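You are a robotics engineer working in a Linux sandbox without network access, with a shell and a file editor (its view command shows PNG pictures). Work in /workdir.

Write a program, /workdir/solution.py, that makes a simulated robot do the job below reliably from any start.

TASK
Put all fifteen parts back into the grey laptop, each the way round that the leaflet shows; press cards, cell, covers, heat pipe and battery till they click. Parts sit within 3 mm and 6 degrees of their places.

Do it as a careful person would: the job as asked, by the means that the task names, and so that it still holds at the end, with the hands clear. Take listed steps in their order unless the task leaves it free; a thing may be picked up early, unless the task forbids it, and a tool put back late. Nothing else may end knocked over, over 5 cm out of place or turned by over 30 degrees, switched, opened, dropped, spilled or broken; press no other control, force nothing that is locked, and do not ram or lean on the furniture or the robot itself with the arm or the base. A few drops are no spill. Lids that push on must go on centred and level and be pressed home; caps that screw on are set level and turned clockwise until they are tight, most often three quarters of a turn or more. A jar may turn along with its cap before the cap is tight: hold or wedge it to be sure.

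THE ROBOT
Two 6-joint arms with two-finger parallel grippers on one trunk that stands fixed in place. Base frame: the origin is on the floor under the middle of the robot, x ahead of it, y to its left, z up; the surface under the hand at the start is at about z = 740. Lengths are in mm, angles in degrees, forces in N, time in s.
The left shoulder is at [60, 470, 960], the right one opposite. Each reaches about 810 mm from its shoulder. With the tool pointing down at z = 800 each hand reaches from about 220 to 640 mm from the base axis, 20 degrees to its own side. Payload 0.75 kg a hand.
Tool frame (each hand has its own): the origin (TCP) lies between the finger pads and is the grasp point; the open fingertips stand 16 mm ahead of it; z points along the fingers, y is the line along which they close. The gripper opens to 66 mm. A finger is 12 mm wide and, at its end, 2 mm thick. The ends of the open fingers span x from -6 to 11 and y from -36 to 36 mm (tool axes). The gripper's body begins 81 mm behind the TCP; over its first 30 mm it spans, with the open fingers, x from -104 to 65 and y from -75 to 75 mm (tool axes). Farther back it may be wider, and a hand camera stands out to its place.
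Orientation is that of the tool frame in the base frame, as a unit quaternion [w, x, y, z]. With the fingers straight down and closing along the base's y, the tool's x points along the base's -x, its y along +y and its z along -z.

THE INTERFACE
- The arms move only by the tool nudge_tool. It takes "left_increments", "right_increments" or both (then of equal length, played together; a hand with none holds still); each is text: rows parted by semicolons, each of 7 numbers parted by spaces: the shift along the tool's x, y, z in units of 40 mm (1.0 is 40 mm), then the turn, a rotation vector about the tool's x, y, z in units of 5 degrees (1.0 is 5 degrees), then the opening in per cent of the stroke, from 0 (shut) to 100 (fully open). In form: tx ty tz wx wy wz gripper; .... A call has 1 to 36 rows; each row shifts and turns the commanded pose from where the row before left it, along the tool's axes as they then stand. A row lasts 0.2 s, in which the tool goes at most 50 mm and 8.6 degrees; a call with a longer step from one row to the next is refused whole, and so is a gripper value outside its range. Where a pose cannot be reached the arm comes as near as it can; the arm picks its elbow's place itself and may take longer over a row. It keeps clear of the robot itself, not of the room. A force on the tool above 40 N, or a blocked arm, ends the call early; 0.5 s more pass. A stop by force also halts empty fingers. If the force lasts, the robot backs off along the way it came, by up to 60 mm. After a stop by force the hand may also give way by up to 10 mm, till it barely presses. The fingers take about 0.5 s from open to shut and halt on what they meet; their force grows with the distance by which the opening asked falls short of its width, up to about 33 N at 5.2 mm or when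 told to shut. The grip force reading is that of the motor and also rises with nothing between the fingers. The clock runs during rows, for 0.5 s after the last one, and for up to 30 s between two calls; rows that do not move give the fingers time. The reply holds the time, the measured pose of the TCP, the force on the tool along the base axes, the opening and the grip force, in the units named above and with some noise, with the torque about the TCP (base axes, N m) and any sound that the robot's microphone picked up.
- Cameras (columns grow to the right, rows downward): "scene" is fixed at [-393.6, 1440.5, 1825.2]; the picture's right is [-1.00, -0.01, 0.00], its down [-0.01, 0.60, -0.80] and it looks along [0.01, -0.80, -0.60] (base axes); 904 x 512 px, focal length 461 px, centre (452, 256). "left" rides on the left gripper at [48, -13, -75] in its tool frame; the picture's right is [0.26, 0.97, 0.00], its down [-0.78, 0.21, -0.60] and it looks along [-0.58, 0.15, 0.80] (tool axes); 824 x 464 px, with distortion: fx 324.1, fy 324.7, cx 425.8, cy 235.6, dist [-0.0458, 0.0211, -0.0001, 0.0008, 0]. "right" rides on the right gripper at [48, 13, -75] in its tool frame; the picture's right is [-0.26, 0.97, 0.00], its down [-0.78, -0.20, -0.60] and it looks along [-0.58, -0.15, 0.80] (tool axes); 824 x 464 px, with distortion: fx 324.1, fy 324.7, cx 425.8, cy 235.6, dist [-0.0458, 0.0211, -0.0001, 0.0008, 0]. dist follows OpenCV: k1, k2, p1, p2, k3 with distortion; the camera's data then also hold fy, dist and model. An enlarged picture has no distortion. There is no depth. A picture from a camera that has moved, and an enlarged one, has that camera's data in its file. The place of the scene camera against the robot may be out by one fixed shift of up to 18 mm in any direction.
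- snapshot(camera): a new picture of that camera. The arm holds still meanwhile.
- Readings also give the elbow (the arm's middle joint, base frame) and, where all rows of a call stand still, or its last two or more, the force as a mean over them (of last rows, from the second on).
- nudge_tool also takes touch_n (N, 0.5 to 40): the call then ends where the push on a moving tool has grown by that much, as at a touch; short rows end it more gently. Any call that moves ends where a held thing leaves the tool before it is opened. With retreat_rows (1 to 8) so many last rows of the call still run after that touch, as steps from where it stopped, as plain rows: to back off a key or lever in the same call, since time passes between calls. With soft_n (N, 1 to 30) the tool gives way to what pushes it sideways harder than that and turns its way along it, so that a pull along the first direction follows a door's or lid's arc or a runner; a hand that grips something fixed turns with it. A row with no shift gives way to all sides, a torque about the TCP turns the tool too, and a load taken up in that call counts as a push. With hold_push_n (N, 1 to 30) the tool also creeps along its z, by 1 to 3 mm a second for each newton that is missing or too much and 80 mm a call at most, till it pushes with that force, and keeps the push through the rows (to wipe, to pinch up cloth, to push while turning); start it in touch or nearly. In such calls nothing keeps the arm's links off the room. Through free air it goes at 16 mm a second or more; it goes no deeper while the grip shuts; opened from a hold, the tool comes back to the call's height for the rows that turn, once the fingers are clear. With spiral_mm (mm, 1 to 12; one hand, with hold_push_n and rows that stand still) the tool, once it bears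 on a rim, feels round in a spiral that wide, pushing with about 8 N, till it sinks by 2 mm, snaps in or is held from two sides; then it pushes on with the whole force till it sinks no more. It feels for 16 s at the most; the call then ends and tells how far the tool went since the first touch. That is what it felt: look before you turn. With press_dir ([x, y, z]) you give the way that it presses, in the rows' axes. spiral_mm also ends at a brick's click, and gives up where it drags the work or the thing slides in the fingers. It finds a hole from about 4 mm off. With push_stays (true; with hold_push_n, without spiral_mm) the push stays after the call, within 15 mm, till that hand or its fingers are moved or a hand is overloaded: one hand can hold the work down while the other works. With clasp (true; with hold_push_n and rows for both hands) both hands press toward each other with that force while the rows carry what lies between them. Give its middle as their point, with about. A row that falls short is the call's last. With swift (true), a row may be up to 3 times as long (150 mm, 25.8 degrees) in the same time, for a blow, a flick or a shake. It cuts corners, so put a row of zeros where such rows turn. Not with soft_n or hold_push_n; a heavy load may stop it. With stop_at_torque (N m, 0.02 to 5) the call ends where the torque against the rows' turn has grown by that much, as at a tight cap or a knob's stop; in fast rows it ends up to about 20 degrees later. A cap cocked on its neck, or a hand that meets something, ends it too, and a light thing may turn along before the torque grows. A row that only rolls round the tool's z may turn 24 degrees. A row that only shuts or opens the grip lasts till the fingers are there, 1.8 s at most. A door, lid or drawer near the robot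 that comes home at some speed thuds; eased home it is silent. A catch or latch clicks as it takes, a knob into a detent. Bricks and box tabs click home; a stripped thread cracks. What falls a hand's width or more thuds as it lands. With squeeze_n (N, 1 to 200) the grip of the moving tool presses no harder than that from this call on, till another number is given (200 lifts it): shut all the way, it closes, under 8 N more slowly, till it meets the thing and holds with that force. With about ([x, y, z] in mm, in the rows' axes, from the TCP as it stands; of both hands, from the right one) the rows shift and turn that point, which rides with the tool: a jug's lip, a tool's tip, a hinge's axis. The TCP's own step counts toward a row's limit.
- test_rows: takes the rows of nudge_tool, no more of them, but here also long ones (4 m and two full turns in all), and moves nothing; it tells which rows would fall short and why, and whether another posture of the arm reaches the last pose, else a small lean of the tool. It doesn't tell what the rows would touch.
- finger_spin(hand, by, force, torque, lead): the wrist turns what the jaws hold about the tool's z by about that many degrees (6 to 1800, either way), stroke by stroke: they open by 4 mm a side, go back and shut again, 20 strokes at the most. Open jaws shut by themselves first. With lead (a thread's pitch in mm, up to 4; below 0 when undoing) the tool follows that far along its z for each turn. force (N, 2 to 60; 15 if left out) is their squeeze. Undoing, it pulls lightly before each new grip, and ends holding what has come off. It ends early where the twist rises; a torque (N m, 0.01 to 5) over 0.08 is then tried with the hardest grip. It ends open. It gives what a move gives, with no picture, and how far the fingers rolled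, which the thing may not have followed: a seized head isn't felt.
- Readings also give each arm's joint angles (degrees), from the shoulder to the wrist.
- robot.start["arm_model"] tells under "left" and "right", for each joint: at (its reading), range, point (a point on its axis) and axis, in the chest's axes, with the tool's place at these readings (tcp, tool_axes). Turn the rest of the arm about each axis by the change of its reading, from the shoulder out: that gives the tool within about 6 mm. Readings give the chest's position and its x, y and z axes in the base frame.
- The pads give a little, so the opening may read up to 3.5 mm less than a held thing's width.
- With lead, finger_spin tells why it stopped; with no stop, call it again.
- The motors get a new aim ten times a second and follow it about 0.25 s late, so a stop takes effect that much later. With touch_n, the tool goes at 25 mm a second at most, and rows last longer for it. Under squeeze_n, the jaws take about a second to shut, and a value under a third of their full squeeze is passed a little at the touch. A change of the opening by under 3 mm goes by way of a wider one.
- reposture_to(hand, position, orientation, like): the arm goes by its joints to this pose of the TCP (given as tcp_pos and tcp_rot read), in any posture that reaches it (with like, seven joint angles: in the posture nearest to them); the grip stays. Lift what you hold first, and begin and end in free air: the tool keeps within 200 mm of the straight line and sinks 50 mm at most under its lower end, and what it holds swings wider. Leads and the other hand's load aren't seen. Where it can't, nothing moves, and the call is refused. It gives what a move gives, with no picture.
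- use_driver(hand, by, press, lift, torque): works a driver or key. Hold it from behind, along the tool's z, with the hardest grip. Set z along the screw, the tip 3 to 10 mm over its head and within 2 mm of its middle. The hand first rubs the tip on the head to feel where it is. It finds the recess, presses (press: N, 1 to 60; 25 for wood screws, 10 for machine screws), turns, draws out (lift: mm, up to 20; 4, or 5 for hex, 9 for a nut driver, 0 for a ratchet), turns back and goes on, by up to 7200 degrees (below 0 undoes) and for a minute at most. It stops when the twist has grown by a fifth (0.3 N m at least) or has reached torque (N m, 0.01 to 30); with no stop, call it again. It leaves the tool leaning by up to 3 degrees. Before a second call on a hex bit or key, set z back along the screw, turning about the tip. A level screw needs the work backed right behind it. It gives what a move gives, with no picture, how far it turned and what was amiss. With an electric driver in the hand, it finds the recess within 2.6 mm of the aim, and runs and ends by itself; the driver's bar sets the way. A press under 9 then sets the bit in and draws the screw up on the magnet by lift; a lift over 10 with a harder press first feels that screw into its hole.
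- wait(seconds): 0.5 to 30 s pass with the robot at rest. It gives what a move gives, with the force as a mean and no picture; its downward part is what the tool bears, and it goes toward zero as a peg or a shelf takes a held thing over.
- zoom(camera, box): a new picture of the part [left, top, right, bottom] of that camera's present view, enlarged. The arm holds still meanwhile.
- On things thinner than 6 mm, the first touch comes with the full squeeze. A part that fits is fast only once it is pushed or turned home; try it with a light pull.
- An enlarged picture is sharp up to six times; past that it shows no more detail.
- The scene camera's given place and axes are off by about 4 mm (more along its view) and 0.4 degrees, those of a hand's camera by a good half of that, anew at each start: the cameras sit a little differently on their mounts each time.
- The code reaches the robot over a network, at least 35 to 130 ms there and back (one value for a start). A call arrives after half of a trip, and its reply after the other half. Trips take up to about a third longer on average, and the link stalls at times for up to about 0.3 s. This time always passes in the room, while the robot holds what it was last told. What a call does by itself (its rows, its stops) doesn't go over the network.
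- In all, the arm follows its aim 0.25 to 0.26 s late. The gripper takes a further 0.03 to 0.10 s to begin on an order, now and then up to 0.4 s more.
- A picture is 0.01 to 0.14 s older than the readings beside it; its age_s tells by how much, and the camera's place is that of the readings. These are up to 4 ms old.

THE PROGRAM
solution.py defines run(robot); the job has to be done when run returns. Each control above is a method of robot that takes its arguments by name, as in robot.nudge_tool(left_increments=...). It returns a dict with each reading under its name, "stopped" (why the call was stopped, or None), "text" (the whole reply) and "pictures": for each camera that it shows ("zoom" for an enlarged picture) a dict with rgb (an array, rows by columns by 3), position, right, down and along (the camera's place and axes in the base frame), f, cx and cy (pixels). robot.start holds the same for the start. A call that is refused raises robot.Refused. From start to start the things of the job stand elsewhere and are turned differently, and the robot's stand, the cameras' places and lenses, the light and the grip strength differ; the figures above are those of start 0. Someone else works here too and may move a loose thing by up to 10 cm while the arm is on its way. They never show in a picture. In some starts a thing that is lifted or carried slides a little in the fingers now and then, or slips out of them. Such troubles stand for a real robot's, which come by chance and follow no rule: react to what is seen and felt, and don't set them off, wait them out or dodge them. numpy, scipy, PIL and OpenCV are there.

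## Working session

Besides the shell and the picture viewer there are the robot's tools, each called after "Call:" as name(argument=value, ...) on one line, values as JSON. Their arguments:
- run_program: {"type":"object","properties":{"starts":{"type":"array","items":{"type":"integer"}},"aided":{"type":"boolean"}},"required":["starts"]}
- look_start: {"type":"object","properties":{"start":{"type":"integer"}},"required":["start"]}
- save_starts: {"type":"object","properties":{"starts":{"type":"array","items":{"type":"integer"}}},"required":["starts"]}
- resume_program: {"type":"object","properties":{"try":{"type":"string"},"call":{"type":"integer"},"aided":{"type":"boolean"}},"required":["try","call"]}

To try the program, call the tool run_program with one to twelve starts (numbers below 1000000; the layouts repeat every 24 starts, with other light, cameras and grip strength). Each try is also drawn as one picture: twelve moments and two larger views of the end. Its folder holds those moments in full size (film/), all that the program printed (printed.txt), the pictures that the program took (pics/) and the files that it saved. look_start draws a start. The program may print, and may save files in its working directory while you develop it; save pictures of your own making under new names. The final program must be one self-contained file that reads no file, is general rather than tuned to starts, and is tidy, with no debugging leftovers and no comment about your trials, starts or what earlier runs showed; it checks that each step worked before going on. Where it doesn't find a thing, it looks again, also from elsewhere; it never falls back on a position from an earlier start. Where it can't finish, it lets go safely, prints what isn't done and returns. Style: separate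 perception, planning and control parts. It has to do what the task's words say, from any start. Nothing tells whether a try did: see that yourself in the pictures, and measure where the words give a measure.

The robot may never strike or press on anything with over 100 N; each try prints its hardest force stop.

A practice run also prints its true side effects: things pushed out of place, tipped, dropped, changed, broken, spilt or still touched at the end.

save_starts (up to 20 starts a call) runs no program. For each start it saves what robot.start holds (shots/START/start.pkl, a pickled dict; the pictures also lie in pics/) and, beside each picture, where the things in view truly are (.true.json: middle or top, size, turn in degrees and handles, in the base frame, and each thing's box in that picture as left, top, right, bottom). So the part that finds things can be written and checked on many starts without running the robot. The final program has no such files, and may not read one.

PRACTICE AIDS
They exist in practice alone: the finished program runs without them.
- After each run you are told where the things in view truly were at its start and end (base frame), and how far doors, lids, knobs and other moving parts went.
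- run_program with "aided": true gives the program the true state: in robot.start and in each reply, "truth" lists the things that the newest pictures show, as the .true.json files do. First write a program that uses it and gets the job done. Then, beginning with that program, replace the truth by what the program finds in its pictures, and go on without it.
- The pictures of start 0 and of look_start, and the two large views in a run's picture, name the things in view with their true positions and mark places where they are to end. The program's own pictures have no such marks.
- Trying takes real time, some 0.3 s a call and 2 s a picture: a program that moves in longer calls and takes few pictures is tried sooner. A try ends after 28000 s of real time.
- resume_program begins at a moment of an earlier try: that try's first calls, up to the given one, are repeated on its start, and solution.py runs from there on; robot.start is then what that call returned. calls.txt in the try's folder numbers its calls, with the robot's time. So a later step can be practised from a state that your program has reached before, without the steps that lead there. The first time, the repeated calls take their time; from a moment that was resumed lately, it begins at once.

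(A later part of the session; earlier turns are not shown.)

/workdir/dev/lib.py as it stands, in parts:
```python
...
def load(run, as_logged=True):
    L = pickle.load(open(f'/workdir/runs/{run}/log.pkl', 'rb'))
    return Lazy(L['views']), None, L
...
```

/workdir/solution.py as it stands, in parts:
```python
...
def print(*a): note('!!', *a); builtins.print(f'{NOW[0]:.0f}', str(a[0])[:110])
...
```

```bash
cd /workdir; cat src/00_head.py src/10_models.py src/20_kin.py; ls runs/017_start28 | head -20; sed -n 130,140p runs/017_start28/calls.txt | cut -c1-300
```

```text
"""Refit the fifteen parts of an opened laptop with a two-armed robot.

Layout: geometry, models, perception, planning, control, the job.
Lengths are in mm and angles in degrees. A pose is a 4x4 matrix; a_b maps frame b into frame a.
"""
import contextlib
import functools
import itertools
import math
from dataclasses import dataclass, replace

import cv2
import numpy as np
import scipy.fft
from scipy.optimize import least_squares
from scipy.spatial.transform import Rotation
from scipy.stats import qmc


class Trouble(Exception):
    """A step did not work out."""


# ---------------------------------------------------------------- geometry

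def pose(position=(0, 0, 0), rotation=None):
    matrix = np.eye(4)
    matrix[:3, 3] = position
    if rotation is not None:
        matrix[:3, :3] = rotation
    return matrix


def shift(x=0.0, y=0.0, z=0.0):
    return pose((x, y, z))


def turn(x=0.0, y=0.0, z=0.0):
    """The pose that turns by the rotation vector (x, y, z)."""
    return pose(rotation=Rotation.from_rotvec([x, y, z], degrees=True).as_matrix())


def inv(a):
    return pose(-a[:3, :3].T @ a[:3, 3], a[:3, :3].T)


def apply(a, points):
    return np.asarray(points, float) @ a[:3, :3].T + a[:3, 3]


def apply_each(poses, points):
    """The points as moved by one pose, or by each of many."""
    return points @ poses[..., :3, :3].swapaxes(-1, -2) + poses[..., None, :3, 3]


def rotvec(a):
    return Rotation.from_matrix(a[:3, :3]).as_rotvec(degrees=True)


def yaw_of(a):
    return np.degrees(np.arctan2(a[1, 0] - a[0, 1], a[0, 0] + a[1, 1]))


def tilt_of(a):
    return np.degrees(np.arccos(np.clip(a[2, 2], -1, 1)))


def levelled(a):
    return shift(*a[:3, 3]) @ turn(z=yaw_of(a))


def wrap(angle, period=360.0):
    return (angle + period / 2) % period - period / 2


def norm(vector):
    return float(np.linalg.norm(vector))


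# ---------------------------------------------------------------- models

BLACK, GREY, PALE, WHITE = (44, 44, 46), (120, 122, 125), (178, 178, 174), (215, 215, 218)
GOLD, ORANGE, RED, COPPER = (180, 155, 75), (205, 135, 48), (168, 58, 54), (182, 116, 74)
GREEN, DARK_GREEN, BLUE, NAVY = (56, 106, 71), (48, 77, 58), (35, 72, 124), (48, 78, 130)


@dataclass
class Prism:
    """An upright piece of one colour with a convex, anticlockwise outline."""
    outline: np.ndarray
    low: float
    high: float
    colour: tuple
    border: str = 'edge'    # or 'line' for a thin pale line round it, or None if it is not to be traced

    def corners(self):
        return np.vstack([np.c_[self.outline, np.full(len(self.outline), z)] for z in (self.high, self.low)])

    def moved(self, by):
        outline = apply(levelled(by), np.c_[self.outline, np.zeros(len(self.outline))])[:, :2]
        return Prism(outline, self.low + by[2, 3], self.high + by[2, 3], self.colour, self.border)


def block(x0, x1, y0, y1, low, high, colour, border='edge'):
    (x0, x1), (y0, y1) = sorted((x0, x1)), sorted((y0, y1))
    return Prism(np.array([[x0, y0], [x1, y0], [x1, y1], [x0, y1]], float), low, high, colour, border)


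def disc(x, y, radius, low, high, colour, border='edge'):
    angles = np.linspace(0, 2 * np.pi, int(8 + 2 * radius), endpoint=False)
    return Prism(np.c_[x + radius * np.cos(angles), y + radius * np.sin(angles)], low, high, colour, border)


def strip(line, width, low, high, colour):
    """The prisms of a band that follows a line of points."""
    line = np.array(line, float)
    steps = np.diff(line, axis=0)
    normals = steps[:, ::-1] * [-1, 1] / np.linalg.norm(steps, axis=1, keepdims=True)
    before, after = np.vstack([normals[:1], normals]), np.vstack([normals, normals[-1:]])
    out = width / 2 * (before + after) / (1 + (before * after).sum(1, keepdims=True))
    return [Prism(np.array([line[k] - out[k], line[k + 1] - out[k + 1], line[k + 1] + out[k + 1], line[k] + out[k]]),
                  low, high, colour) for k in range(len(steps))]


@dataclass
class Hold:
    """Two opposite sides by which a part can be gripped."""
    width: float
    span: float             # how far from their middle
    height: float           # of the fingertips over the part's foot
    heading: float = 0.0    # the direction in which the sides run
    middle: tuple = (0.0, 0.0)
    cost: float = 0.0


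@dataclass(eq=False)
class Model:
    """A thing's shape in its own frame: x to the right and y away as it lies in the laptop, z up from its foot."""
    name: str
    size: tuple
    prisms: list
    holds: tuple = ()
    period: float = 360.0    # the turn after which it looks the same; 0 if it is round
    repeat: tuple = ()       # the step by which a pattern on it repeats

    @property
    def radius(self):
        return math.hypot(*self.size[:2]) / 2


TOUCHPAD = Model('touchpad', (96, 54, 4), [
    block(-48, 48, -27, 27, 0, 2.4, DARK_GREEN), block(-28.6, 28.6, -21.5, 21.5, 2.4, 2.41, DARK_GREEN, 'line'),
    block(-11.2, 11.2, 14.8, 20, 2.4, 3.8, WHITE), block(-9.05, 9.05, 20, 27, 2.4, 3.7, ORANGE),
    block(-38.8, -30.45, -4.15, 4.15, 2.4, 3.2, BLACK)], [Hold(54, 28, -0.8)])
SPEAKER = Model('speaker', (24, 62, 10), [
    block(-11.8, 11.8, -31, 31, 0, 9.6, BLACK), block(-8.05, 8.05, -17.2, 17.2, 9.6, 10.6, GREY),
    *[disc(0, y, 4.25, 9.6, 10.7, (70, 108, 185)) for y in (-25.3, 25.3)]],
    [Hold(24, 12, 4, 90), Hold(62, 0, 4, cost=4)], 180)
FAN = Model('fan', (54, 54, 9), [
    Prism(np.array([[-20, -27], [20, -27], [25, -25], [27, -20], [27, 27], [-27, 27], [-27, -20], [-25, -25]], float),
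          0, 8.8, BLACK),
    block(-25.15, 25.15, 21.5, 26.6, 8.8, 9, ORANGE), disc(0, -2.05, 19.45, 9, 9.1, BLACK, 'line'),
    disc(0, -2.05, 9, 9.1, 9.2, (185, 198, 208))], [Hold(54, 0, 4), Hold(54, 0, 4, 90)])
MEMORY = Model('memory module', (70, 30, 4), [
    block(-35, 35, -15, 15, 0, 2.4, GREEN), block(-34.3, 34.3, 11.2, 15, 2.4, 2.5, GOLD),
    block(-31.2, -21.15, -11, 7.1, 2.4, 3.6, BLACK), block(-18.1, -8.05, -11, 7.1, 2.4, 3.6, BLACK),
    block(-4, 32.25, -11.05, 7, 3.8, 3.9, WHITE)], [Hold(30, 20, -1)])
PORT_BOARD = Model('port board', (44, 30, 8), [
    block(-22, 22, -15, 15, 0, 2.4, RED), block(-16.65, -7.65, -4.5, 4.5, 2.4, 3.4, BLACK),
    *[block(6.5, 21.4, s * 1.05, s * 13.95, 2.4, 8.1, (150, 150, 148)) for s in (-1, 1)]],
    [Hold(30, 6, -1), Hold(44, 0, -1, 90)])
WIRELESS = Model('wireless card', (30, 22, 4), [
    block(-15, 15, -11, 11, 0, 2.4, (190, 186, 172)), block(-12.25, 8.3, -9.3, 9.3, 2.4, 4.2, WHITE),
    block(11.15, 15, -10.1, 10.1, 2.4, 2.5, (182, 170, 125))], [Hold(22, 0, -1), Hold(30, 0, -1, 90)])
CELL = Model('clock cell', (20, 20, 3.2), [disc(0, 0, 10, 0, 3.2, (140, 141, 142))], [Hold(20, 0, -1)], 0)
DRIVE = Model('drive card', (80, 22, 4), [
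    block(-40, 40, -11, 11, 0, 2.4, BLACK), block(-37.05, 15.2, -9.6, 9.6, 3.9, 4, WHITE),
    block(36.5, 40, -10.3, 10.3, 2.4, 2.5, GOLD)], [Hold(22, 10, -1, middle=(-4, 0))])
SHIELD = Model('shield', (160, 40, 8), [
    block(-80, 80, -20, 20, 0, 8, PALE),
    *[disc(6.4 * k, y, 0.9, 8, 8.01, BLACK) for k in range(-11, 12) for y in (-10, 0, 10)]],
    [Hold(40, 50, 3)], 180, (6.4, 0))
SPREADER = Model('heat spreader', (66, 22, 5), [
    block(-33, 33, -11, 11, 0, 5, (10, 35, 80)),
    *[block(-33, 33, y - 1, y + 1, 5, 5.01, BLUE) for y in (-10, -5, 0, 5, 10)]], [Hold(22, 10, 0)], 180, (0, 5))
PIPE_LINE = [(30.2, 0), (40.2, 3), (66.7, 24), (77.7, 27.6), (146, 27.6)]
HEAT_PIPE = Model('heat pipe', (293, 52, 10), [
    block(-22, 22, -18, 18, 0, 3, COPPER),
    *strip([(-x, y) for x, y in PIPE_LINE[::-1]] + PIPE_LINE, 9.7, 4.6, 8.2, COPPER)], [Hold(36, 6, -0.8), Hold(10, 26, 4, cost=1)])
BATTERY = Model('battery', (196, 56, 9), [
    block(-98.4, 98.4, -28, 28, 0, 8.8, BLACK), block(-15.15, 15.15, 18.7, 27.8, 8.8, 9.3, RED),
    block(35.55, 89.65, -21.7, 9.25, 8.8, 8.9, (195, 197, 198))], [Hold(56, 0, 3)])

FLOOR, PAD = -2.3, 1.95
LAPTOP = Model('laptop', (340, 241, 20), [
    block(-165, 165, -112, 112, FLOOR, FLOOR, (190, 190, 200), None),
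    block(-167.1, 167.1, -32.7, 34.5, FLOOR, 0, NAVY), block(-86.6, 86.6, 30, 109.3, FLOOR, 0, NAVY),
    block(-48, 48, -97, -43, FLOOR, FLOOR + 0.1, (62, 62, 64)), block(-15, 15, -39.7, -33.7, FLOOR, 3.6, RED),
    block(-15, 15, 64, 90, 0, 0.5, (55, 135, 85)), block(-8.1, 8.1, 71.3, 82.6, 0.5, 1.1, (160, 162, 168)),
    block(-143, -66.6, -21.65, -9.7, 0, PAD, BLACK), block(-71.1, -66.75, -21.4, -9.9, PAD, PAD + 0.1, GOLD),
    block(33.3, 59.4, -21.65, -9.7, 0, PAD, BLACK), block(54.8, 59.1, -21.4, -9.9, PAD, PAD + 0.1, GOLD),
    disc(-14.1, -15.6, 8.15, 0, PAD, BLACK), block(122, 162, -19.6, 0.5, 0, PAD, BLACK),
    *[prism for s in (-1, 1) for prism in (
        disc(s * 121, 64.85, 18.9, FLOOR, FLOOR + 0.1, BLACK),
        block(s * 129, s * 145, -92, -52, FLOOR, FLOOR + 0.1, BLACK),
        block(s * 62.4, s * 96.9, -92.2, -45.9, FLOOR, 2.4, GREY),
        block(s * 6.35, s * 72.3, 18.65, 38.7, 0, PAD, BLACK),
        block(s * 9.1, s * 69.5, 38.7, 42.7, PAD, PAD + 0.1, GOLD))]],
    [Hold(4, 20, -0.5, middle=(x, -116.5)) for x in (-95, 95)])

LAPTOP_RIM = [block(-170, 170, s * 114.5, s * 119, FLOOR, 11, GREY) for s in (-1, 1)] + [
    block(s * 165, s * 170, -120, 120, FLOOR, 11, GREY) for s in (-1, 1)]
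# The room to leave for the pen cup and the calendar that stand behind the laptop.
NEIGHBOURS = [block(-440, -315, 300, 420, 0, 150, GREY),
              Prism(np.array([[323, 322], [461, 285], [492, 400], [354, 437]]), 0, 160, GREY)]


@dataclass(eq=False)
class Bay:
    """A part's place in the laptop."""
    model: Model
    seat: np.ndarray        # the pose of the part there, in the laptop's frame
    guides: list            # the posts that stand round it
    clicks: bool = True     # whether a catch takes the part


def corner_guides(x, y, half_x, half_y, length, top):
    return [block(x + a * (half_x - length), x + a * (half_x + 3), y + b * (half_y - length), y + b * (half_y + 3),
                  FLOOR, top, GREY) for a in (-1, 1) for b in (-1, 1)]


def cornered_bay(model, x, y, z, length, top, clicks=True):
    return Bay(model, shift(x, y, z), corner_guides(x, y, model.size[0] / 2, model.size[1] / 2, length, top), clicks)


BAYS = [    # in the leaflet's order
    cornered_bay(SPEAKER, -137, -72.4, FLOOR, 6, 1.6, False), cornered_bay(SPEAKER, 137, -72.4, FLOOR, 6, 1.6, False),
    cornered_bay(TOUCHPAD, 0, -70, FLOOR, 6, 1.6, False),
    cornered_bay(FAN, -121, 66.7, FLOOR, 13.5, 1.6, False), cornered_bay(FAN, 121, 66.7, FLOOR, 13.5, 1.6, False),
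    cornered_bay(MEMORY, -39.3, 28.7, PAD, 4, 4.3), cornered_bay(MEMORY, 39.3, 28.7, PAD, 4, 4.3),
    cornered_bay(PORT_BOARD, 142, -9.6, PAD, 3.5, 4.3),
    cornered_bay(WIRELESS, 46.35, -15.7, PAD, 3.5, 4.3),
    Bay(CELL, shift(-14.1, -15.6, PAD), corner_guides(-14.1, -15.6, 8.5, 6, 1, 4.3)),
    cornered_bay(DRIVE, -104.7, -15.7, PAD, 3.5, 4.3),
    cornered_bay(SHIELD, 0, 28.7, 0, 6, 4),
    Bay(SPREADER, shift(-108.7, -15.7, 6.7), corner_guides(-108.7, -15.7, 25, 12, 2, 9)),
    Bay(HEAT_PIPE, shift(0, 77, PAD), corner_guides(0, 77, 22, 18, 6, 4.5)),
    cornered_bay(BATTERY, 0, -70, 2.6, 9, 6.3)]

STROKE = 66.0
# One finger as two convex pieces, in the tool's frame with the gripper shut.
FINGER_BLADE = np.array([[9.1, 0, 15.1], [9.1, 1.55, 15.3], [-0.9, 0, 15.1], [-0.9, 1.4, 15.3], [20.9, 4.9, -40.7],
                         [20.6, 23, -38.7], [-29.8, 7.4, -75], [-29, 24, -75], [20, 24, -75], [20, 8, -75]])
FINGER_ROOT = np.array([[x, y, z] for y in (6, 22.5) for x, z in
                        ((21, -41), (26.6, -45), (32.6, -51), (35, -59), (32.6, -67), (27.6, -77), (8, -77))])


def finger_pieces(gap, pieces=(FINGER_BLADE, FINGER_ROOT)):
    return [(piece + [0, gap / 2, 0]) * [1, side, 1] for piece in pieces for side in (-1, 1)]

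# ---------------------------------------------------------------- kinematics

UPPER_ARM, UPPER_ARM_BEND, FOREARM, HAND = 305.94, 11.31, 300.0, 199.8
SHOULDER = {'left': np.array([60.0, 470.0, 960.0]), 'right': np.array([60.0, -470.0, 960.0])}
SENSE = {'left': -1.0, 'right': 1.0}
LOWEST_JOINTS = np.array([-120.0, -80.0, 24.0, -140.0, 14.0, -174.0])
HIGHEST_JOINTS = np.array([120.0, 67.0, 170.0, 140.0, 120.0, 174.0])


def about_y(angle):
    c, s = math.cos(math.radians(angle)), math.sin(math.radians(angle))
    return np.array([[c, 0, s], [0, 1, 0], [-s, 0, c]])


def about_z(angle):
    c, s = math.cos(math.radians(angle)), math.sin(math.radians(angle))
    return np.array([[c, -s, 0], [s, c, 0], [0, 0, 1]])


def forward(side, q):
    """The tool's pose at the joint angles q."""
    sense = SENSE[side]
    waist = about_z(sense * q[0])
    upper, fore = waist @ about_y(q[1] + UPPER_ARM_BEND), waist @ about_y(q[1] + q[2])
    tool = fore @ about_z(sense * q[3]) @ about_y(q[4]) @ about_z(sense * q[5])
    return pose(SHOULDER[side] + UPPER_ARM * upper[:, 2] + FOREARM * fore[:, 2] + HAND * tool[:, 2], tool)


def inverse(side, tool):
    """The joint angles (elbow up, wrist bent down) for one or many poses of the tool; stretched out beyond reach."""
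    sense = SENSE[side]
    x, y, z = (tool[..., :3, 3] - HAND * tool[..., :3, 2] - SHOULDER[side]).T
    bend = np.arccos(np.clip((x * x + y * y + z * z - UPPER_ARM ** 2 - FOREARM ** 2) / (2 * UPPER_ARM * FOREARM), -1, 1))
    waist = np.arctan2(y, x)
    upper = np.arctan2(np.hypot(x, y), z) - np.arctan2(FOREARM * np.sin(bend), UPPER_ARM + FOREARM * np.cos(bend))
    along_x, along_y, up = tool.T[:3, :3].swapaxes(0, 1)
    out, aside = np.cos(waist) * along_x + np.sin(waist) * along_y, np.cos(waist) * along_y - np.sin(waist) * along_x
    below = np.cos(upper + bend) * out - np.sin(upper + bend) * up
    ahead = np.sin(upper + bend) * out + np.cos(upper + bend) * up
    angles = np.degrees([sense * waist, upper, bend, sense * np.arctan2(aside[2], below[2]),
                         np.arccos(ahead[2].clip(-1, 1)), sense * np.arctan2(ahead[1], -ahead[0])])
    return angles.T + [0, -UPPER_ARM_BEND, UPPER_ARM_BEND, 0, 0, 0]


def facing(heading, pitch):
    """A downward tool with its camera toward heading, leaning so that the camera rises with pitch."""
    return pose(rotation=about_z(heading) @ np.diag([1.0, -1.0, -1.0]) @ about_y(pitch))
calls.txt
film
film.png
log.pkl
notes.txt
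pics
printed.txt
solution.py
130 246.0 s zoom
131 247.7 s nudge_tool
132 247.8 s zoom
133 249.2 s nudge_tool
134 249.3 s zoom
135 250.5 s nudge_tool
136 252.3 s nudge_tool
137 253.8 s nudge_tool
138 255.6 s nudge_tool
139 257.9 s nudge_tool
140 258.1 s zoom
```

```bash
cd /workdir; cat > /tmp/g.py <<'E'
import pickle,sys,glob,numpy as np
sys.path.insert(0,'dev')
import re
for run in sorted(glob.glob('runs/017_*')):
    src=open('solution.py').read()
    import types
    class U(pickle.Unpickler):
        def find_class(s,m,n):
            try: return super().find_class(m,n)
            except Exception: return type(n,(),{})
    L=U(open(run+'/log.pkl','rb')).load()
    out={'left':[], 'right':[]}
    prev={'left':66,'right':66}
    for m in L['moves']:
        if m['opening']==0 and prev[m['side']]!=0 and m['n']==0: out[m['side']].append(m['gap'])
        prev[m['side']]=m['opening']
    print(run, out)
E
python /tmp/g.py
```

```text
runs/017_start26 {'left': [22.9, 53.0, 52.7, 28.6, 18.4, 20.8, 21.0, 55.7], 'right': [2.2, 23.0, 22.7, 52.8, 54.5, 28.8, 28.6, 28.8, 33.9, 39.4, 9.1]}
runs/017_start28 {'left': [2.1, 23.0, 22.6, 0.1, 0.0, 0.3, 0.0, 0.0, 0.1, 0.0, 0.0, 0.0, 0.1, 0.1, 0.2, 0.1, 0.0, 0.0, 53.0, 0.1, 0.1, 0.0, 0.1, 0.0, 0.0, 0.0, 0.0, 0.0, 0.0, 0.0, 0.0, 0.1, 0.3, 0.0, 0.0, 20.9, 0.0, 0.0, 0.0, 0.1, 0.2, 2.5, 0.0, 0.0, 0.0, 0.3, 0.0, 0.0, 9.2, 0.3, 9.0, 9.2, 0.1, 0.0, 0.0, 0.0, 0.0, 0.3, 0.0, 0.0, 0.0], 'right': [23.1, 53.2, 29.2, 21.1, 28.7, 42.9, 29.0, 29.2, 0.0, 21.0]}
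runs/017_start29 {'left': [23.4, 53.1, 52.9, 29.1, 18.7, 21.1, 21.2, 55.5], 'right': [2.2, 22.7, 53.1, 29.0, 28.9, 28.7, 21.1, 39.4, 9.4]}
runs/017_start36 {'left': [22.8, 53.0, 53.1, 28.9, 20.8, 18.4, 20.7, 38.9, 20.8, 34.8, 55.4], 'right': [23.1, 52.7, 28.8, 28.8, 0.0, 0.2, 28.9, 39.2]}
runs/017_start37 {'left': [2.4, 23.1, 52.9, 52.7, 53.3, 28.9, 29.0, 29.0, 21.0, 18.5, 21.3, 39.2, 20.8, 35.3, 55.3], 'right': [22.7, 53.0, 28.9, 28.8, 29.1]}
runs/017_start38 {'left': [22.7, 53.0, 52.9, 28.8, 18.6, 20.7, 20.8, 55.1, 55.5], 'right': [1.9, 23.3, 52.9, 29.0, 28.8, 29.2, 29.0, 20.9, 39.2, 9.2]}
runs/017_start40 {'left': [22.8, 52.8, 52.6, 52.8, 20.8, 18.5, 20.6, 20.9, 55.3], 'right': [52.9, 28.8, 28.6, 28.9, 39.0, 9.0, 60.8]}
runs/017_start41 {'left': [22.9, 52.8, 52.5, 28.9, 18.4, 20.9, 20.8, 55.3], 'right': [23.0, 52.7, 28.9, 28.7, 28.9, 20.6, 39.2, 9.3]}
runs/017_start42 {'left': [22.8, 52.7, 52.8, 44.0, 28.8, 20.9, 18.5, 20.7, 20.8, 34.9, 55.5], 'right': [22.8, 52.9, 52.9, 28.9, 28.6, 28.8, 39.1]}
runs/017_start45 {'left': [23.0, 52.6, 52.9, 29.2, 20.5, 18.2, 20.8, 39.0, 20.9, 35.0, 55.6], 'right': [22.8, 52.8, 28.6, 28.7, 28.9, 39.1]}
runs/017_start46 {'left': [23.0, 53.0, 52.6, 20.8, 18.5, 20.5, 20.7, 55.4], 'right': [23.2, 52.6, 28.6, 28.3, 28.9, 39.1, 35.3]}
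runs/017_start47 {'left': [2.6, 53.0, 52.9, 28.9, 29.1, 19.0, 20.8, 39.2, 21.0, 9.6, 55.7], 'right': [23.0, 53.0, 29.0, 28.8, 28.8, 39.2]}
```

View /workdir/runs/017_start28/film.png

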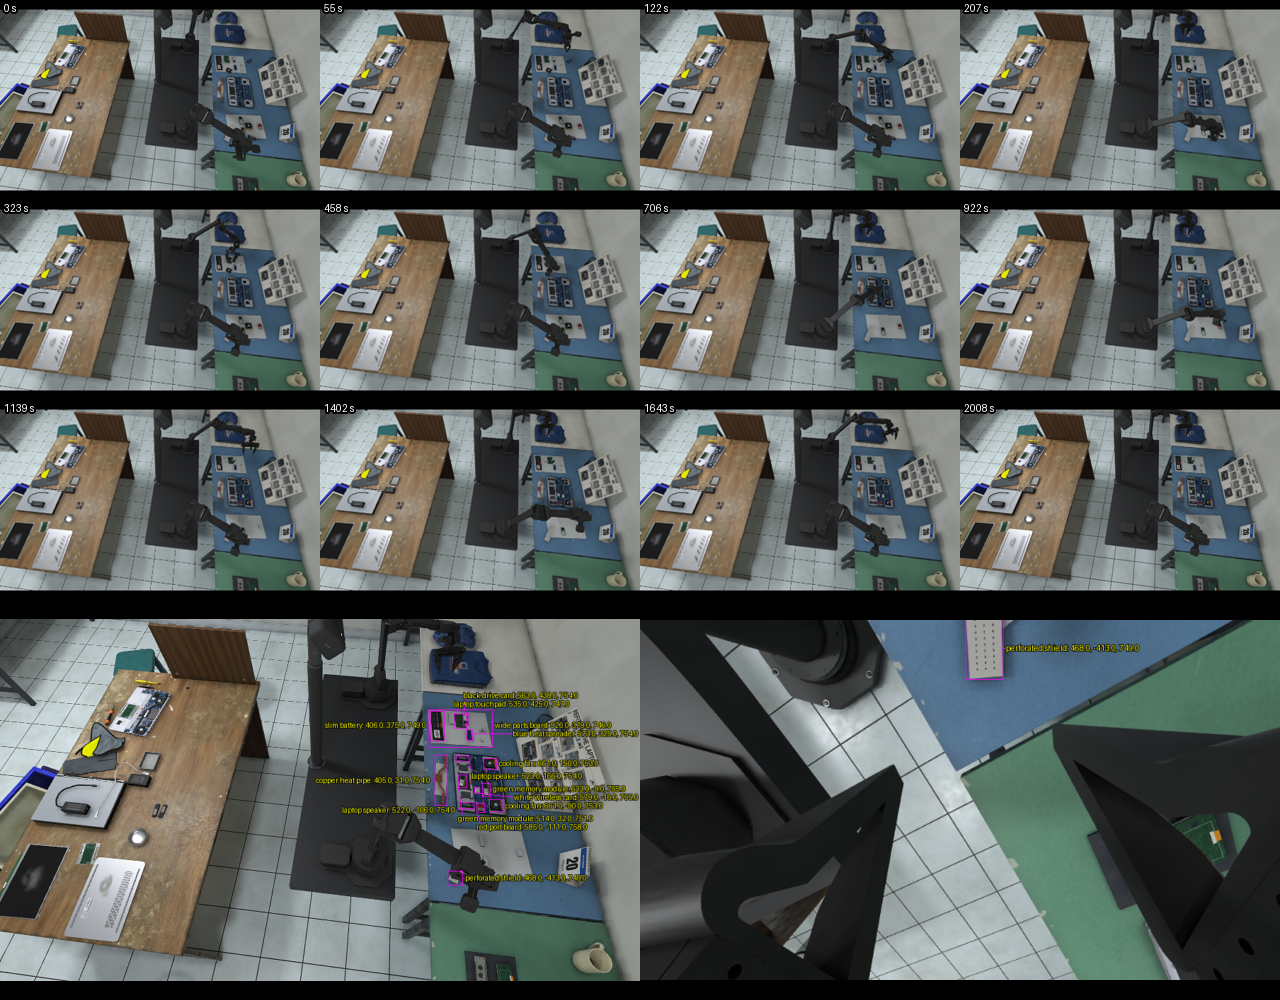

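```bash
cd /workdir; cat src/35_calib.py src/30_vision.py; cat dev/lib.py dev/data.py dev/show.py
```

```text
# ---------------------------------------------------------------- perception: calibration

def finger_edges(lens, mount, gap, size):
    """The outline of both fingers near their tips, which stands dark against whatever lies behind."""
    points, normals = [], []
    for blade in finger_pieces(gap, [FINGER_BLADE]):
        pixels = project(lens, inv(mount), blade)
        hull = cv2.convexHull(pixels.astype(np.float32), returnPoints=False)[:, 0]
        for a, b in zip(hull, np.roll(hull, -1)):
            along = pixels[b] - pixels[a]
            line = np.linspace(blade[a], blade[b], int(norm(blade[b] - blade[a]) * 2) + 2)[1:-1]
            points += [point for point in line if point[2] > -15]
            normals += [np.array([along[1], -along[0]]) / norm(along)] * (len(points) - len(normals))
    points, normals = np.array(points), np.array(normals)
    pixels = project(lens, inv(mount), points)
    inside = ((pixels > 8) & (pixels < np.array(size) - 8)).all(1)
    count = inside.sum()
    return Edges(points[inside], pixels[inside], normals[inside], -np.ones((count, 3)), np.zeros((count, 3)),
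                 np.zeros(count, bool), np.ones(count))


def calibrate_mount(arm, views):
    """Find where the camera truly sits, from the fingers in pictures that share one framing."""
    image, lens, gap = np.mean([view.image for view in views], axis=0), views[0].lens, views[0].gap
    size, logs = image.shape[1::-1], np.log(image.mean(2) + 10)
    edges = finger_edges(lens, arm.mount, gap, size)

    def contrast(mount):
        pixels = project(lens, inv(mount), edges.points)
        sides = sample(logs, pixels[:, None] + np.array([-3, 3])[:, None] * edges.normals[:, None], beyond=np.nan)
        return np.nansum(np.minimum(sides[:, 1] - sides[:, 0], 0.5))

    trials = itertools.product(np.arange(-9, 9.1, 0.75), np.arange(-9, 9.1, 0.75), (-6, -3, 0, 3, 6))
    guess = mount = max((arm.mount @ shift(*by) for by in trials), key=contrast)
    for reach in (3, 1.5, 1):
        camera_tool, _ = align(image, lens, inv(mount), finger_edges(lens, mount, gap, size), reach, inv(guess),
                               np.array([5, 5, 5, 0.1, 0.1, 0.1]))
        mount = inv(camera_tool)
    arm.mount = mount


def calibrate_joints(arms, sightings, world_laptop):
    """Fit the arms' joint offsets and the laptop's pose to (view, camera_laptop) pairs.

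    Returns the pose and, for each pair, by how many mm it disagrees.
    """
    marks = np.array([[x, y, 0] for x in (-120, 120) for y in (-80, 80)])
    spread = np.r_[np.tile([1.0, 1.0, 1.0, 3.0, 3.0, 3.0], len(arms)), 50, 50, 3, 10]

    def unpack(values):
        return dict(zip(arms, values[:-4].reshape(-1, 6))), world_laptop @ shift(*values[-4:-1]) @ turn(z=values[-1])

    def misses(values):
        offsets, laptop = unpack(values)
        return np.array([apply(forward(view.arm.side, view.joints + offsets[view.arm]) @ view.arm.mount @ seen, marks)
                         - apply(laptop, marks) for view, seen in sightings])

    best = least_squares(lambda values: np.r_[misses(values).ravel() / 1.2, values / spread],
                         np.zeros(len(spread)), loss='soft_l1').x
    offsets, laptop = unpack(best)
    for arm in arms:
        arm.offsets = offsets[arm]
    return laptop, np.linalg.norm(misses(best), axis=2).mean(1)

# ---------------------------------------------------------------- perception: pictures and edges

FAINT = 7.0         # the step in brightness from which an edge counts
BLEACHED = 238.0    # the brightness from which a picture shows little more than white
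# Where a fit starts from, as shares of its reach.
SCATTERED = np.vstack([np.zeros(6), 2 * qmc.Halton(6, seed=0).random(47) - 1]) * [1, 1, 0.5, 0.4, 0.4, 0.6]


def camera_pose(picture):
    axes = np.array([picture['right'], picture['down'], picture['along']]).T
    return pose(picture['position'], Rotation.from_matrix(axes).as_matrix())


def lens_matrix(picture):
    f = picture['f']
    return np.array([[f, 0, picture['cx'] - 0.5], [0, picture.get('fy', f), picture['cy'] - 0.5], [0, 0, 1]])


def project(lens, camera_thing, points):
    rays = apply(camera_thing, points) @ lens.T
    return rays[..., :2] / np.maximum(rays[..., 2:], 2.0)


def sample(image, pixels, mode=cv2.INTER_LINEAR, beyond=0):
    return cv2.remap(image, np.ascontiguousarray(pixels, np.float32), None, mode, borderValue=beyond)


def paint(image, pixels, value):
    cv2.fillConvexPoly(image, cv2.convexHull((np.clip(pixels, -8000, 8000) * 16).astype(np.int32)), value, shift=4)


class View:
    """An undistorted picture from a hand's camera, with the state of the arm that took it."""

    def __init__(self, picture, arm, joints, gap):
        self.image, self.lens = np.asarray(picture['rgb'], np.float32), lens_matrix(picture)
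        self.arm, self.joints, self.gap = arm, joints, gap
        self.locate()

    def locate(self):
        """Work out the camera's pose and what the fingers hide from the arm's present calibration."""
        self.tool = forward(self.arm.side, self.joints + self.arm.offsets)
        self.camera = self.tool @ self.arm.mount
        hidden = np.zeros(self.image.shape[:2], np.uint8)
        for piece in finger_pieces(self.gap):
            paint(hidden, project(self.lens, inv(self.arm.mount), piece), 1)
        self.hidden = cv2.dilate(hidden, np.ones((7, 7)))

    def pixels(self, world_thing, points):
        return project(self.lens, inv(self.camera) @ world_thing, points)

    def labels(self, prisms, world_thing, covers=()):
        """Per pixel, the number of the prism seen there: -1 for none, -2 where something is in the way."""
        labels = np.full(self.hidden.shape, -1, np.int16)
        for k in np.argsort([prism.high for prism in prisms], kind='stable'):
            paint(labels, self.pixels(world_thing, prisms[k].corners()), int(k))
        for model, world_cover in covers:
            for prism in model.prisms:
                paint(labels, self.pixels(world_cover, prism.corners()), -2)
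        labels[self.hidden > 0] = -2
        return labels


@dataclass
class Edges:
    """Points on the edges that a thing should show in a picture."""
    points: np.ndarray
    pixels: np.ndarray
    normals: np.ndarray
    contrasts: np.ndarray   # expected colour step from outside to inside; zero where it is unknown
    insides: np.ndarray     # the colour that the picture shows inside
    lines: np.ndarray       # whether it is a thin line rather than a step
    lengths: np.ndarray


def expected_edges(view, prisms, world_thing, covers=()):
    labels = view.labels(prisms, world_thing, covers)
    eye = (inv(world_thing) @ view.camera)[:3, 3]
    spacing = 3 * abs(eye[2]) / view.lens[0, 0]
    colours = np.array([prism.colour for prism in prisms], float)
    rows = []
    for k, prism in enumerate(prisms):
        if prism.border is None:
            continue
        sides = np.roll(prism.outline, -1, 0) - prism.outline
        lengths = np.linalg.norm(sides, axis=1)
        counts = np.maximum(1, lengths // spacing).astype(int)
        side = np.repeat(np.arange(len(sides)), counts)
        share = (np.arange(len(side)) - (np.cumsum(counts) - counts)[side] + 0.5) / counts[side]
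        start, along = prism.outline[side], sides[side] / lengths[side, None]
        flank = ((eye[:2] - start) * along[:, ::-1] * [1, -1]).sum(1) > 0
        height = np.where(flank & (colours[k].mean() < 135), prism.low, prism.high)
        rows.append(np.c_[start + share[:, None] * sides[side], height, along, np.zeros(len(side)),
                          np.full(len(side), k), (lengths / counts)[side], flank & (height > prism.low + 0.5)])
    rows = np.vstack(rows)
    points, owner, rim = rows[:, :3], rows[:, 6].astype(int), rows[:, 8] > 0
    pixels = view.pixels(world_thing, points)
    along = view.pixels(world_thing, points + 0.1 * rows[:, 3:6]) - pixels
    normals = along[:, ::-1] * [-1, 1] / np.linalg.norm(along, axis=1, keepdims=True).clip(1e-9)
    across = pixels[:, None] + np.array([-1.5, 2, 5])[:, None] * normals[:, None]
    inner, outer, far = sample(labels, across, cv2.INTER_NEAREST, -2).T
    lines = np.array([prism.border == 'line' for prism in prisms])[owner]
    beside = np.where((rim & (outer == owner))[:, None], 0.6 * colours[owner], colours[outer.clip(0)])
    contrasts = np.where(lines[:, None], 100, np.where((outer >= 0)[:, None], colours[owner] - beside, 0))
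    bleached = (sample(view.image, across[:, :2]).mean(2).min(1) > BLEACHED) & (np.abs(contrasts).max(1) < 60)
    shown = (inner == owner) & (outer != -2) & (far != -2) & ((outer == -1) | (np.abs(contrasts).max(1) > 12) & ~bleached)
    for k in np.unique(owner[shown & (outer == -1)]):
        seen = view.image[::3, ::3][labels[::3, ::3] == k]
        if len(seen) and likeness(seen := np.median(seen, axis=0), colours[k]) > 0.005:
            colours[k] = seen
    return Edges(*(values[shown] for values in (points, pixels, normals, contrasts, colours[owner], lines, rows[:, 7])))


def likeness(colours, others):
    """From 1 for equal colours down to 0; a change of hue counts for more than light and shade."""
    ratios = np.log((colours + 25) / (others + 25))
    shade = ratios.mean(-1, keepdims=True)
    return 1 / (1 + (shade[..., 0] / 0.5) ** 2 + ((ratios - shade) ** 2).sum(-1) / 0.14 ** 2) ** 2


def measure_edges(image, edges, reach):
    """The likeliest places of each edge within reach: how many pixels farther out, and how likely (0 to 1)."""
    steps = np.arange(-math.ceil(reach) - 3, math.ceil(reach) + 3.1, 0.5)
    line = edges.pixels[:, None] + steps[None, :, None] * edges.normals[:, None]
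    aside = (edges.normals[:, ::-1] * [1, -1])[:, None]
    profile = sum(sample(image, line + s * aside) for s in (-1.5, -0.5, 0.5, 1.5)) / 4
    deep, inner, centre, outer, beyond = (profile[:, 5 + k:len(steps) - 5 + k] for k in (-5, -2, 0, 2, 5))
    slopes = np.where(edges.lines[:, None, None], centre - np.maximum(deep, beyond), inner - outer)
    sizes = np.linalg.norm(edges.contrasts, axis=1, keepdims=True)
    strength = np.where(sizes > 0, np.einsum('nsc,nc->ns', slopes, edges.contrasts / sizes.clip(1e-6)),
                        np.linalg.norm(slopes, axis=2))
    before, middle, after = strength[:, :-2], strength[:, 1:-1], strength[:, 2:]
    peaks = (middle * ((middle >= before) & (middle > after))).clip(0)
    peaks *= np.where(sizes > 0, 1, likeness(deep[:, 1:-1], edges.insides[:, None]))
    row, best = np.arange(len(peaks))[:, None], np.argsort(-peaks)[:, :4]
    a, b, c, peaks = before[row, best], middle[row, best], after[row, best], peaks[row, best]
    offsets = steps[best + 6] + 0.25 * np.clip((a - c) / np.minimum(a - 2 * b + c, -1e-6), -1, 1)
    return offsets, np.clip(peaks / FAINT - 0.5, 0, 1) * np.sqrt(peaks / peaks[:, :1].clip(1e-6))


def align(image, lens, camera_thing, edges, reach, camera_guess, spread, starts=1):
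    """The pose that best puts the edges on those in the image, held to the guess by its spread (mm, degrees).

    Also returns the share of the edges that the image bears out.
    """
    rays = apply(camera_thing, edges.points)
    slant = (edges.normals * (lens[:2, 2] - edges.pixels)).sum(1)
    pull = np.c_[edges.normals * lens[0, 0], slant] / rays[:, 2:] @ camera_thing[:3, :3]
    jacobian = np.c_[pull, np.radians(np.cross(edges.points, pull))]
    scale = lens[0, 0] / rays[:, 2]
    offsets, weights = measure_edges(image, edges, max(3.0, reach * np.median(scale)))
    back = inv(camera_thing) @ camera_guess
    home = np.r_[back[:3, 3], rotvec(back)]
    steps = SCATTERED[:starts] * np.minimum(2.5 * spread, 0.85 * reach / np.sqrt(((jacobian / scale[:, None]) ** 2).max(0)))
    for width in np.r_[np.geomspace(max(reach / 4, 0.4), 0.4, 5), 0.4]:
        tolerance = np.maximum(width * scale, 1.0)
        misses = offsets - (steps @ jacobian.T)[..., None]
        shares = weights / (1 + np.square(np.square(misses / tolerance[:, None])))
        choice = shares.argmax(2)[..., None]
        share, target = (np.take_along_axis(values, choice, 2)[..., 0] for values in (shares, offsets[None]))
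        weighted = jacobian.T * (share * edges.lengths / 8 / (tolerance / 2.5) ** 2)[:, None]
        steps = np.linalg.solve(weighted @ jacobian + np.diag(spread ** -2),
                                weighted @ target[..., None] + (home / spread ** 2)[:, None])[..., 0]
    supports = share @ edges.lengths / edges.lengths.sum()
    best = np.argmax(supports - 0.004 * (((steps - home) / spread) ** 2).sum(1))
    return camera_thing @ shift(*steps[best, :3]) @ turn(*steps[best, 3:]), supports[best]


@dataclass
class Sighting:
    pose: np.ndarray
    support: float = 0.0    # the share of the expected edges that the picture shows
    length: float = 0.0     # the length of the expected edges


def fit(view, prisms, guess, spread, reach, covers=()):
    """Refine a thing's pose by its edges, which lie within reach (mm) of where the guess puts them."""
    camera_thing = camera_guess = inv(view.camera) @ guess
    for within, starts in ((reach, len(SCATTERED)), (max(reach / 2, 1.5), 12), (1.5, 1)):
        edges = expected_edges(view, prisms, view.camera @ camera_thing, covers)
        if len(edges.points) < 12:
            return Sighting(guess)
        camera_thing, support = align(view.image, view.lens, camera_thing, edges, within, camera_guess,
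                                      np.array(spread, float), starts)
    return Sighting(view.camera @ camera_thing, support, edges.lengths.sum())


def colour_error(view, prisms, world_thing):
    """How far the colours seen on a thing are from its model's, whatever the exposure (0 is a match)."""
    labels = view.labels(prisms, world_thing)
    gains, squares, weights = np.geomspace(0.7, 1.6, 25)[:, None], [], []
    for colour in {prism.colour for prism in prisms if np.ptp(prism.outline, axis=0).max() > 3}:
        seen = view.image[np.isin(labels, [k for k, prism in enumerate(prisms) if prism.colour == colour])]
        if len(seen) > 5:
            expected = np.minimum(gains * np.add(colour, 25), 250 + 25)
            squares.append((np.log((np.median(seen, axis=0) + 25) / expected) ** 2).mean(1))
            weights.append(len(seen) ** 0.5)
    return float(np.average(squares, axis=0, weights=weights).min() ** 0.5) if weights else 1.0


# ---------------------------------------------------------------- perception: search

def edge_directions(image, blur, floor):
    """Per pixel, the edge's direction at twice its angle, as a complex number no longer than 1."""
    logs = np.log(image + 25)
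    slopes = cv2.Sobel(logs, cv2.CV_32F, 1, 0, scale=1 / 8) + 1j * cv2.Sobel(logs, cv2.CV_32F, 0, 1, scale=1 / 8)
    doubled = (slopes ** 2).sum(2)
    sums = cv2.GaussianBlur(np.dstack([doubled.real, doubled.imag, (np.abs(slopes) ** 2).sum(2)]), (0, 0), blur)
    return (sums[..., 0] + 1j * sums[..., 1]) / (sums[..., 2] + floor ** 2)


@functools.cache
def outline_of(model):
    """Points on a model's edges as seen from above, with their doubled directions, both as complex numbers."""
    cell = max(0.4, model.radius / 150)
    half = int(model.radius * 1.1 / cell) + 5
    image = np.full((2 * half + 1, 2 * half + 1, 3), 0 if model.prisms[0].colour[0] > 100 else 255, np.float32)
    for prism in sorted(model.prisms, key=lambda prism: prism.high):
        if np.ptp(prism.outline, axis=0).max() > 3:
            paint(image, prism.outline / cell + half, prism.colour)
    directions = edge_directions(image, 0.7, 0.03)
    rows, columns = np.nonzero(np.abs(directions) > 0.7)
    return ((columns - half) + 1j * (rows - half)) * cell, directions[rows, columns] / len(rows)


def candidates(view, model, plane, extent, swing, count):
    """Likely poses of a model that lies on a plane, within extent of its origin and swing of its turn."""
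    cell = float(np.clip(max(model.radius / 30, max(extent) / 250), 0.9, 3.0))
    halves = [int((size + model.radius) / cell) + 3 for size in extent]
    fine = 2 if cell < 2 else 3
    xs, ys = [(np.arange(2 * half * fine) - (fine - 1) / 2) * cell / fine - half * cell for half in halves]
    top = max(prism.high for prism in model.prisms) - 1
    pixels = view.pixels(plane, np.dstack([*np.meshgrid(xs, ys), np.full((len(ys), len(xs)), top)]))
    shown = cv2.erode(sample(1 - view.hidden, pixels, cv2.INTER_NEAREST), np.ones((2 * fine + 1, 2 * fine + 1)))
    field = (edge_directions(sample(view.image, pixels), 0.8 * fine, 0.035 / fine) * shown)[::fine, ::fine]
    shape = [scipy.fft.next_fast_len(n) for n in field.shape]
    spectrum = scipy.fft.fft2(field.astype(np.complex64), shape)
    points, directions = outline_of(model)
    step, margin = np.degrees(2.2 * cell / model.radius), int(model.radius / cell)
    swing = min(swing, model.period / 2)
    peaks = []
    for angle in np.linspace(-swing, swing, 1 + 2 * math.ceil(swing / step)):
        spin = np.exp(1j * np.radians(angle))
        template, turned = np.zeros(shape, np.complex64), points * spin / cell
        np.add.at(template, (np.round(turned.imag).astype(int), np.round(turned.real).astype(int)), directions * spin ** 2)
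        scores = scipy.fft.ifft2(spectrum * scipy.fft.fft2(template).conj()).real
        scores = scores[margin:field.shape[0] - margin, margin:field.shape[1] - margin]
        for _ in range(3):
            row, column = np.unravel_index(scores.argmax(), scores.shape)
            peaks.append((scores[row, column], xs[(column + margin) * fine], ys[(row + margin) * fine], angle))
            scores[max(row - 8, 0):row + 9, max(column - 8, 0):column + 9] = -1
    chosen = []
    for score, x, y, angle in sorted(peaks, reverse=True):
        if len(chosen) < count and score > 0.1 and not any(
                math.hypot(x - a, y - b) < 6 * cell and abs(wrap(angle - c, model.period or 1)) < 20 for a, b, c in chosen):
            chosen.append((x, y, angle))
    return [plane @ shift(x, y) @ turn(z=angle) for x, y, angle in chosen]
import glob, pickle, sys, json, time
import os
for _f in sorted(glob.glob(os.environ.get('SRC', '/workdir/src') + '/*.py')): exec(compile(open(_f).read(), _f, 'exec'))
np.set_printoptions(suppress=True, precision=2, linewidth=220)
exec(open('/workdir/dev/truth.py').read())
def save(f, im): cv2.imwrite(f, np.ascontiguousarray(np.clip(im, 0, 255).astype('u1')[..., ::-1]))
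def _m(p, R): return pose(p, Rotation.from_matrix(np.array(R).T).as_matrix())
CAM = {'left': _m([47.6, -13, -75], [[0.257, 0.966, 0], [-0.775, 0.206, -0.598], [-0.578, 0.153, 0.802]]), 'right': _m([47.6, 12.6, -74.8], [[-0.257, 0.966, 0], [-0.775, -0.206, -0.598], [-0.578, -0.153, 0.802]])}
class FakeArm:
    def __init__(s, side, offsets=None, mount=None): s.side = side; s.offsets = np.zeros(6) if offsets is None else np.array(offsets); s.mount = CAM[side] if mount is None else mount
def draw(view, items, scale=1, gain=1):
    "items: (prisms, pose[, covers])"
    im = cv2.resize(np.clip(view.image * gain, 0, 255).astype('u1'), None, fx=scale, fy=scale, interpolation=cv2.INTER_CUBIC)
    for it in items:
        e = expected_edges(view, *it)
        if len(e.points) == 0: continue
        off, found = measure_edges(view.image, e, 3.0); found = ((abs(off) < 1.7) * found).max(1) > 0.5
        for p, f in zip((e.pixels + 0.5) * scale - 0.5, found): cv2.circle(im, tuple((p * 16).astype(int)), 12, (0, 255, 0) if f else (255, 0, 255), -1, cv2.LINE_AA, 4)
    return im
def montage(f, ims, cols, scale=1):
    ims = [cv2.resize(np.clip(i, 0, 255).astype('u1'), None, fx=scale, fy=scale, interpolation=cv2.INTER_AREA) for i in ims]
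    h = max(i.shape[0] for i in ims); w = max(i.shape[1] for i in ims)
    M = np.zeros(((len(ims) + cols - 1) // cols * h, cols * w, 3), np.uint8)
    for k, im in enumerate(ims): M[k // cols * h:k // cols * h + im.shape[0], k % cols * w:k % cols * w + im.shape[1]] = im
    save(f, M)
def text(im, s, y=16): cv2.putText(im, s, (3, y), 0, 0.55, (255, 255, 0), 2); return im
def make_view(l, k=0):
    a = FakeArm(l['side'], l['offsets'], l['mount']); a.given_mount = l['given']; K = l['lens']
    v = View(dict(rgb=cv2.imdecode(l['jpg'], 1), f=K[0, 0], cx=K[0, 2] + .5, cy=K[1, 2] + .5), a, l['joints'], l['gap']); v.tag = l['tag']; v.t = l['t']; v.number = k
    return v
class Lazy:
    def __init__(s, logs): s.logs = logs
    def __len__(s): return len(s.logs)
    def __getitem__(s, k): return make_view(s.logs[k], k)
def load(run, as_logged=True):
    L = pickle.load(open(f'/workdir/runs/{run}/log.pkl', 'rb'))
    return Lazy(L['views']), None, L
def calib(views, arms):
    for a in arms.values(): calibrate_mount(a, [v for v in views if v.arm is a and v.tag in ('sweep', 'first', 'calib')])
    for v in views: v.locate()
    S = []
    for v in views:
        if v.tag in ('first', 'calib'):
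            C = candidates(v, LAPTOP, shift(520, 50, 750) @ turn(z=-90), (200, 200), 25, 3)
            s = max((fit(v, LAPTOP.prisms, c, (20, 20, 20, 5, 5, 5), 10) for c in C), key=lambda s: s.support)
            S.append((v, inv(v.camera) @ s.pose)); v.support = s.support; lap = s.pose
    lap, miss = calibrate_joints(list(arms.values()), S, shift(*lap[:2, 3], 750) @ turn(z=yaw_of(lap)))
    for v in views: v.locate()
    return lap, miss, S
NAMES = {'laptop touchpad': TOUCHPAD, 'laptop speaker': SPEAKER, 'cooling fan': FAN, 'green memory module': MEMORY, 'black drive card': DRIVE, 'white wireless card': WIRELESS, 'clock cell': CELL, 'red port board': PORT_BOARD, 'copper heat pipe': HEAT_PIPE, 'blue heat spreader': SPREADER, 'perforated shield': SHIELD, 'slim battery': BATTERY}
def true_parts(s):
    return [(NAMES[t['name']], shift(t['centre'][0], t['centre'][1], t['centre'][2] - t['size'][2] / 2) @ turn(z=t['yaw']) @ shift(y=-7 if 'pipe' in t['name'] else 0), t) for t in truth(s % 24) if t['name'] in NAMES]
exec(open('/workdir/dev/lib.py').read())
M = {b.model.name: b.model for b in BAYS}; M['laptop'] = LAPTOP
def samples(runs):
    "one entry per (view, thing): best logged sighting"
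    out = []
    for run in runs:
        views, arms, L = load(run, True); best = {}
        for k, n, T, g, s in L['seen']:
            if (k, n) not in best or s > best[k, n]['support']: best[k, n] = dict(run=run, k=k, name=n, pose=T, guess=g, support=s, by=L['views'][k]['by'], log=L['views'][k])
        out += best.values()
    return out
def rectified(view, T, half, z, px):
    xs, ys = np.arange(-half[0], half[0], 1 / px) + 0.5 / px, -(np.arange(-half[1], half[1], 1 / px) + 0.5 / px)
    P = np.dstack([*np.meshgrid(xs, ys), np.full((len(ys), len(xs)), z)])
    return sample(view.image, view.pixels(T, P), cv2.INTER_CUBIC)
def gridded(im, half, px, prisms=(), step=10):
    im = np.clip(im, 0, 255).astype('u1').copy()
    for x in range(-int(half[0] // step) * step, int(half[0]) + 1, step):
        for y in range(-int(half[1] // step) * step, int(half[1]) + 1, step): cv2.circle(im, (int((x + half[0]) * px), int((half[1] - y) * px)), 1 + (x == 0 and y == 0), (255, 255, 0), -1)
    for p in prisms: cv2.polylines(im, [(np.c_[(p.outline[:, 0] + half[0]) * px, (half[1] - p.outline[:, 1]) * px] * 16 - 8).astype(np.int32)], True, (255, 0, 255), 1, cv2.LINE_AA, 4)
    return im
exec(open('/workdir/dev/lib.py').read())
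"show.py [-cX0,Y0,X1,Y1] [-zZOOM] [-p] run views... [run views...]"
M = {b.model.name: b.model for b in BAYS}
args = sys.argv[1:]; ims = []; crop = None; plain = '-p' in args; z = 1
for a in args:
    if a.startswith('-c'): crop = [int(x) for x in a[2:].split(',')]
    elif a.startswith('-z'): z = float(a[2:])
for a in args:
    if a.startswith('-'): pass
    elif 'start' in a: views, arms, L = load(a, True); run = a
    else:
        k = int(a); v = views[k]; items = []; cov = []
        for s in L['seen']:
            if s[0] == k and s[1] != 'laptop': items = [(M[s[1]].prisms, s[2])]; cov = [(M[s[1]], s[2])]
        for s in L['seen']:
            if s[0] == k and s[1] == 'laptop':
                sc = Scene(s[2]); sc.seated = {BAYS[i]: T for i, T in L['views'][k]['seated'].items()}; items.append((sc.laptop_prisms(), s[2], cov))
        im = draw(v, [] if plain else items, z, 1.2)
        if crop: im = im[int(crop[1]*z):int(crop[3]*z), int(crop[0]*z):int(crop[2]*z)].copy()
        ims.append(text(im, f"{run[4:]} {k} {L['views'][k]['by']}"))
montage('/tmp/a.png', ims, max(1, 1700 // ims[0].shape[1]))
```

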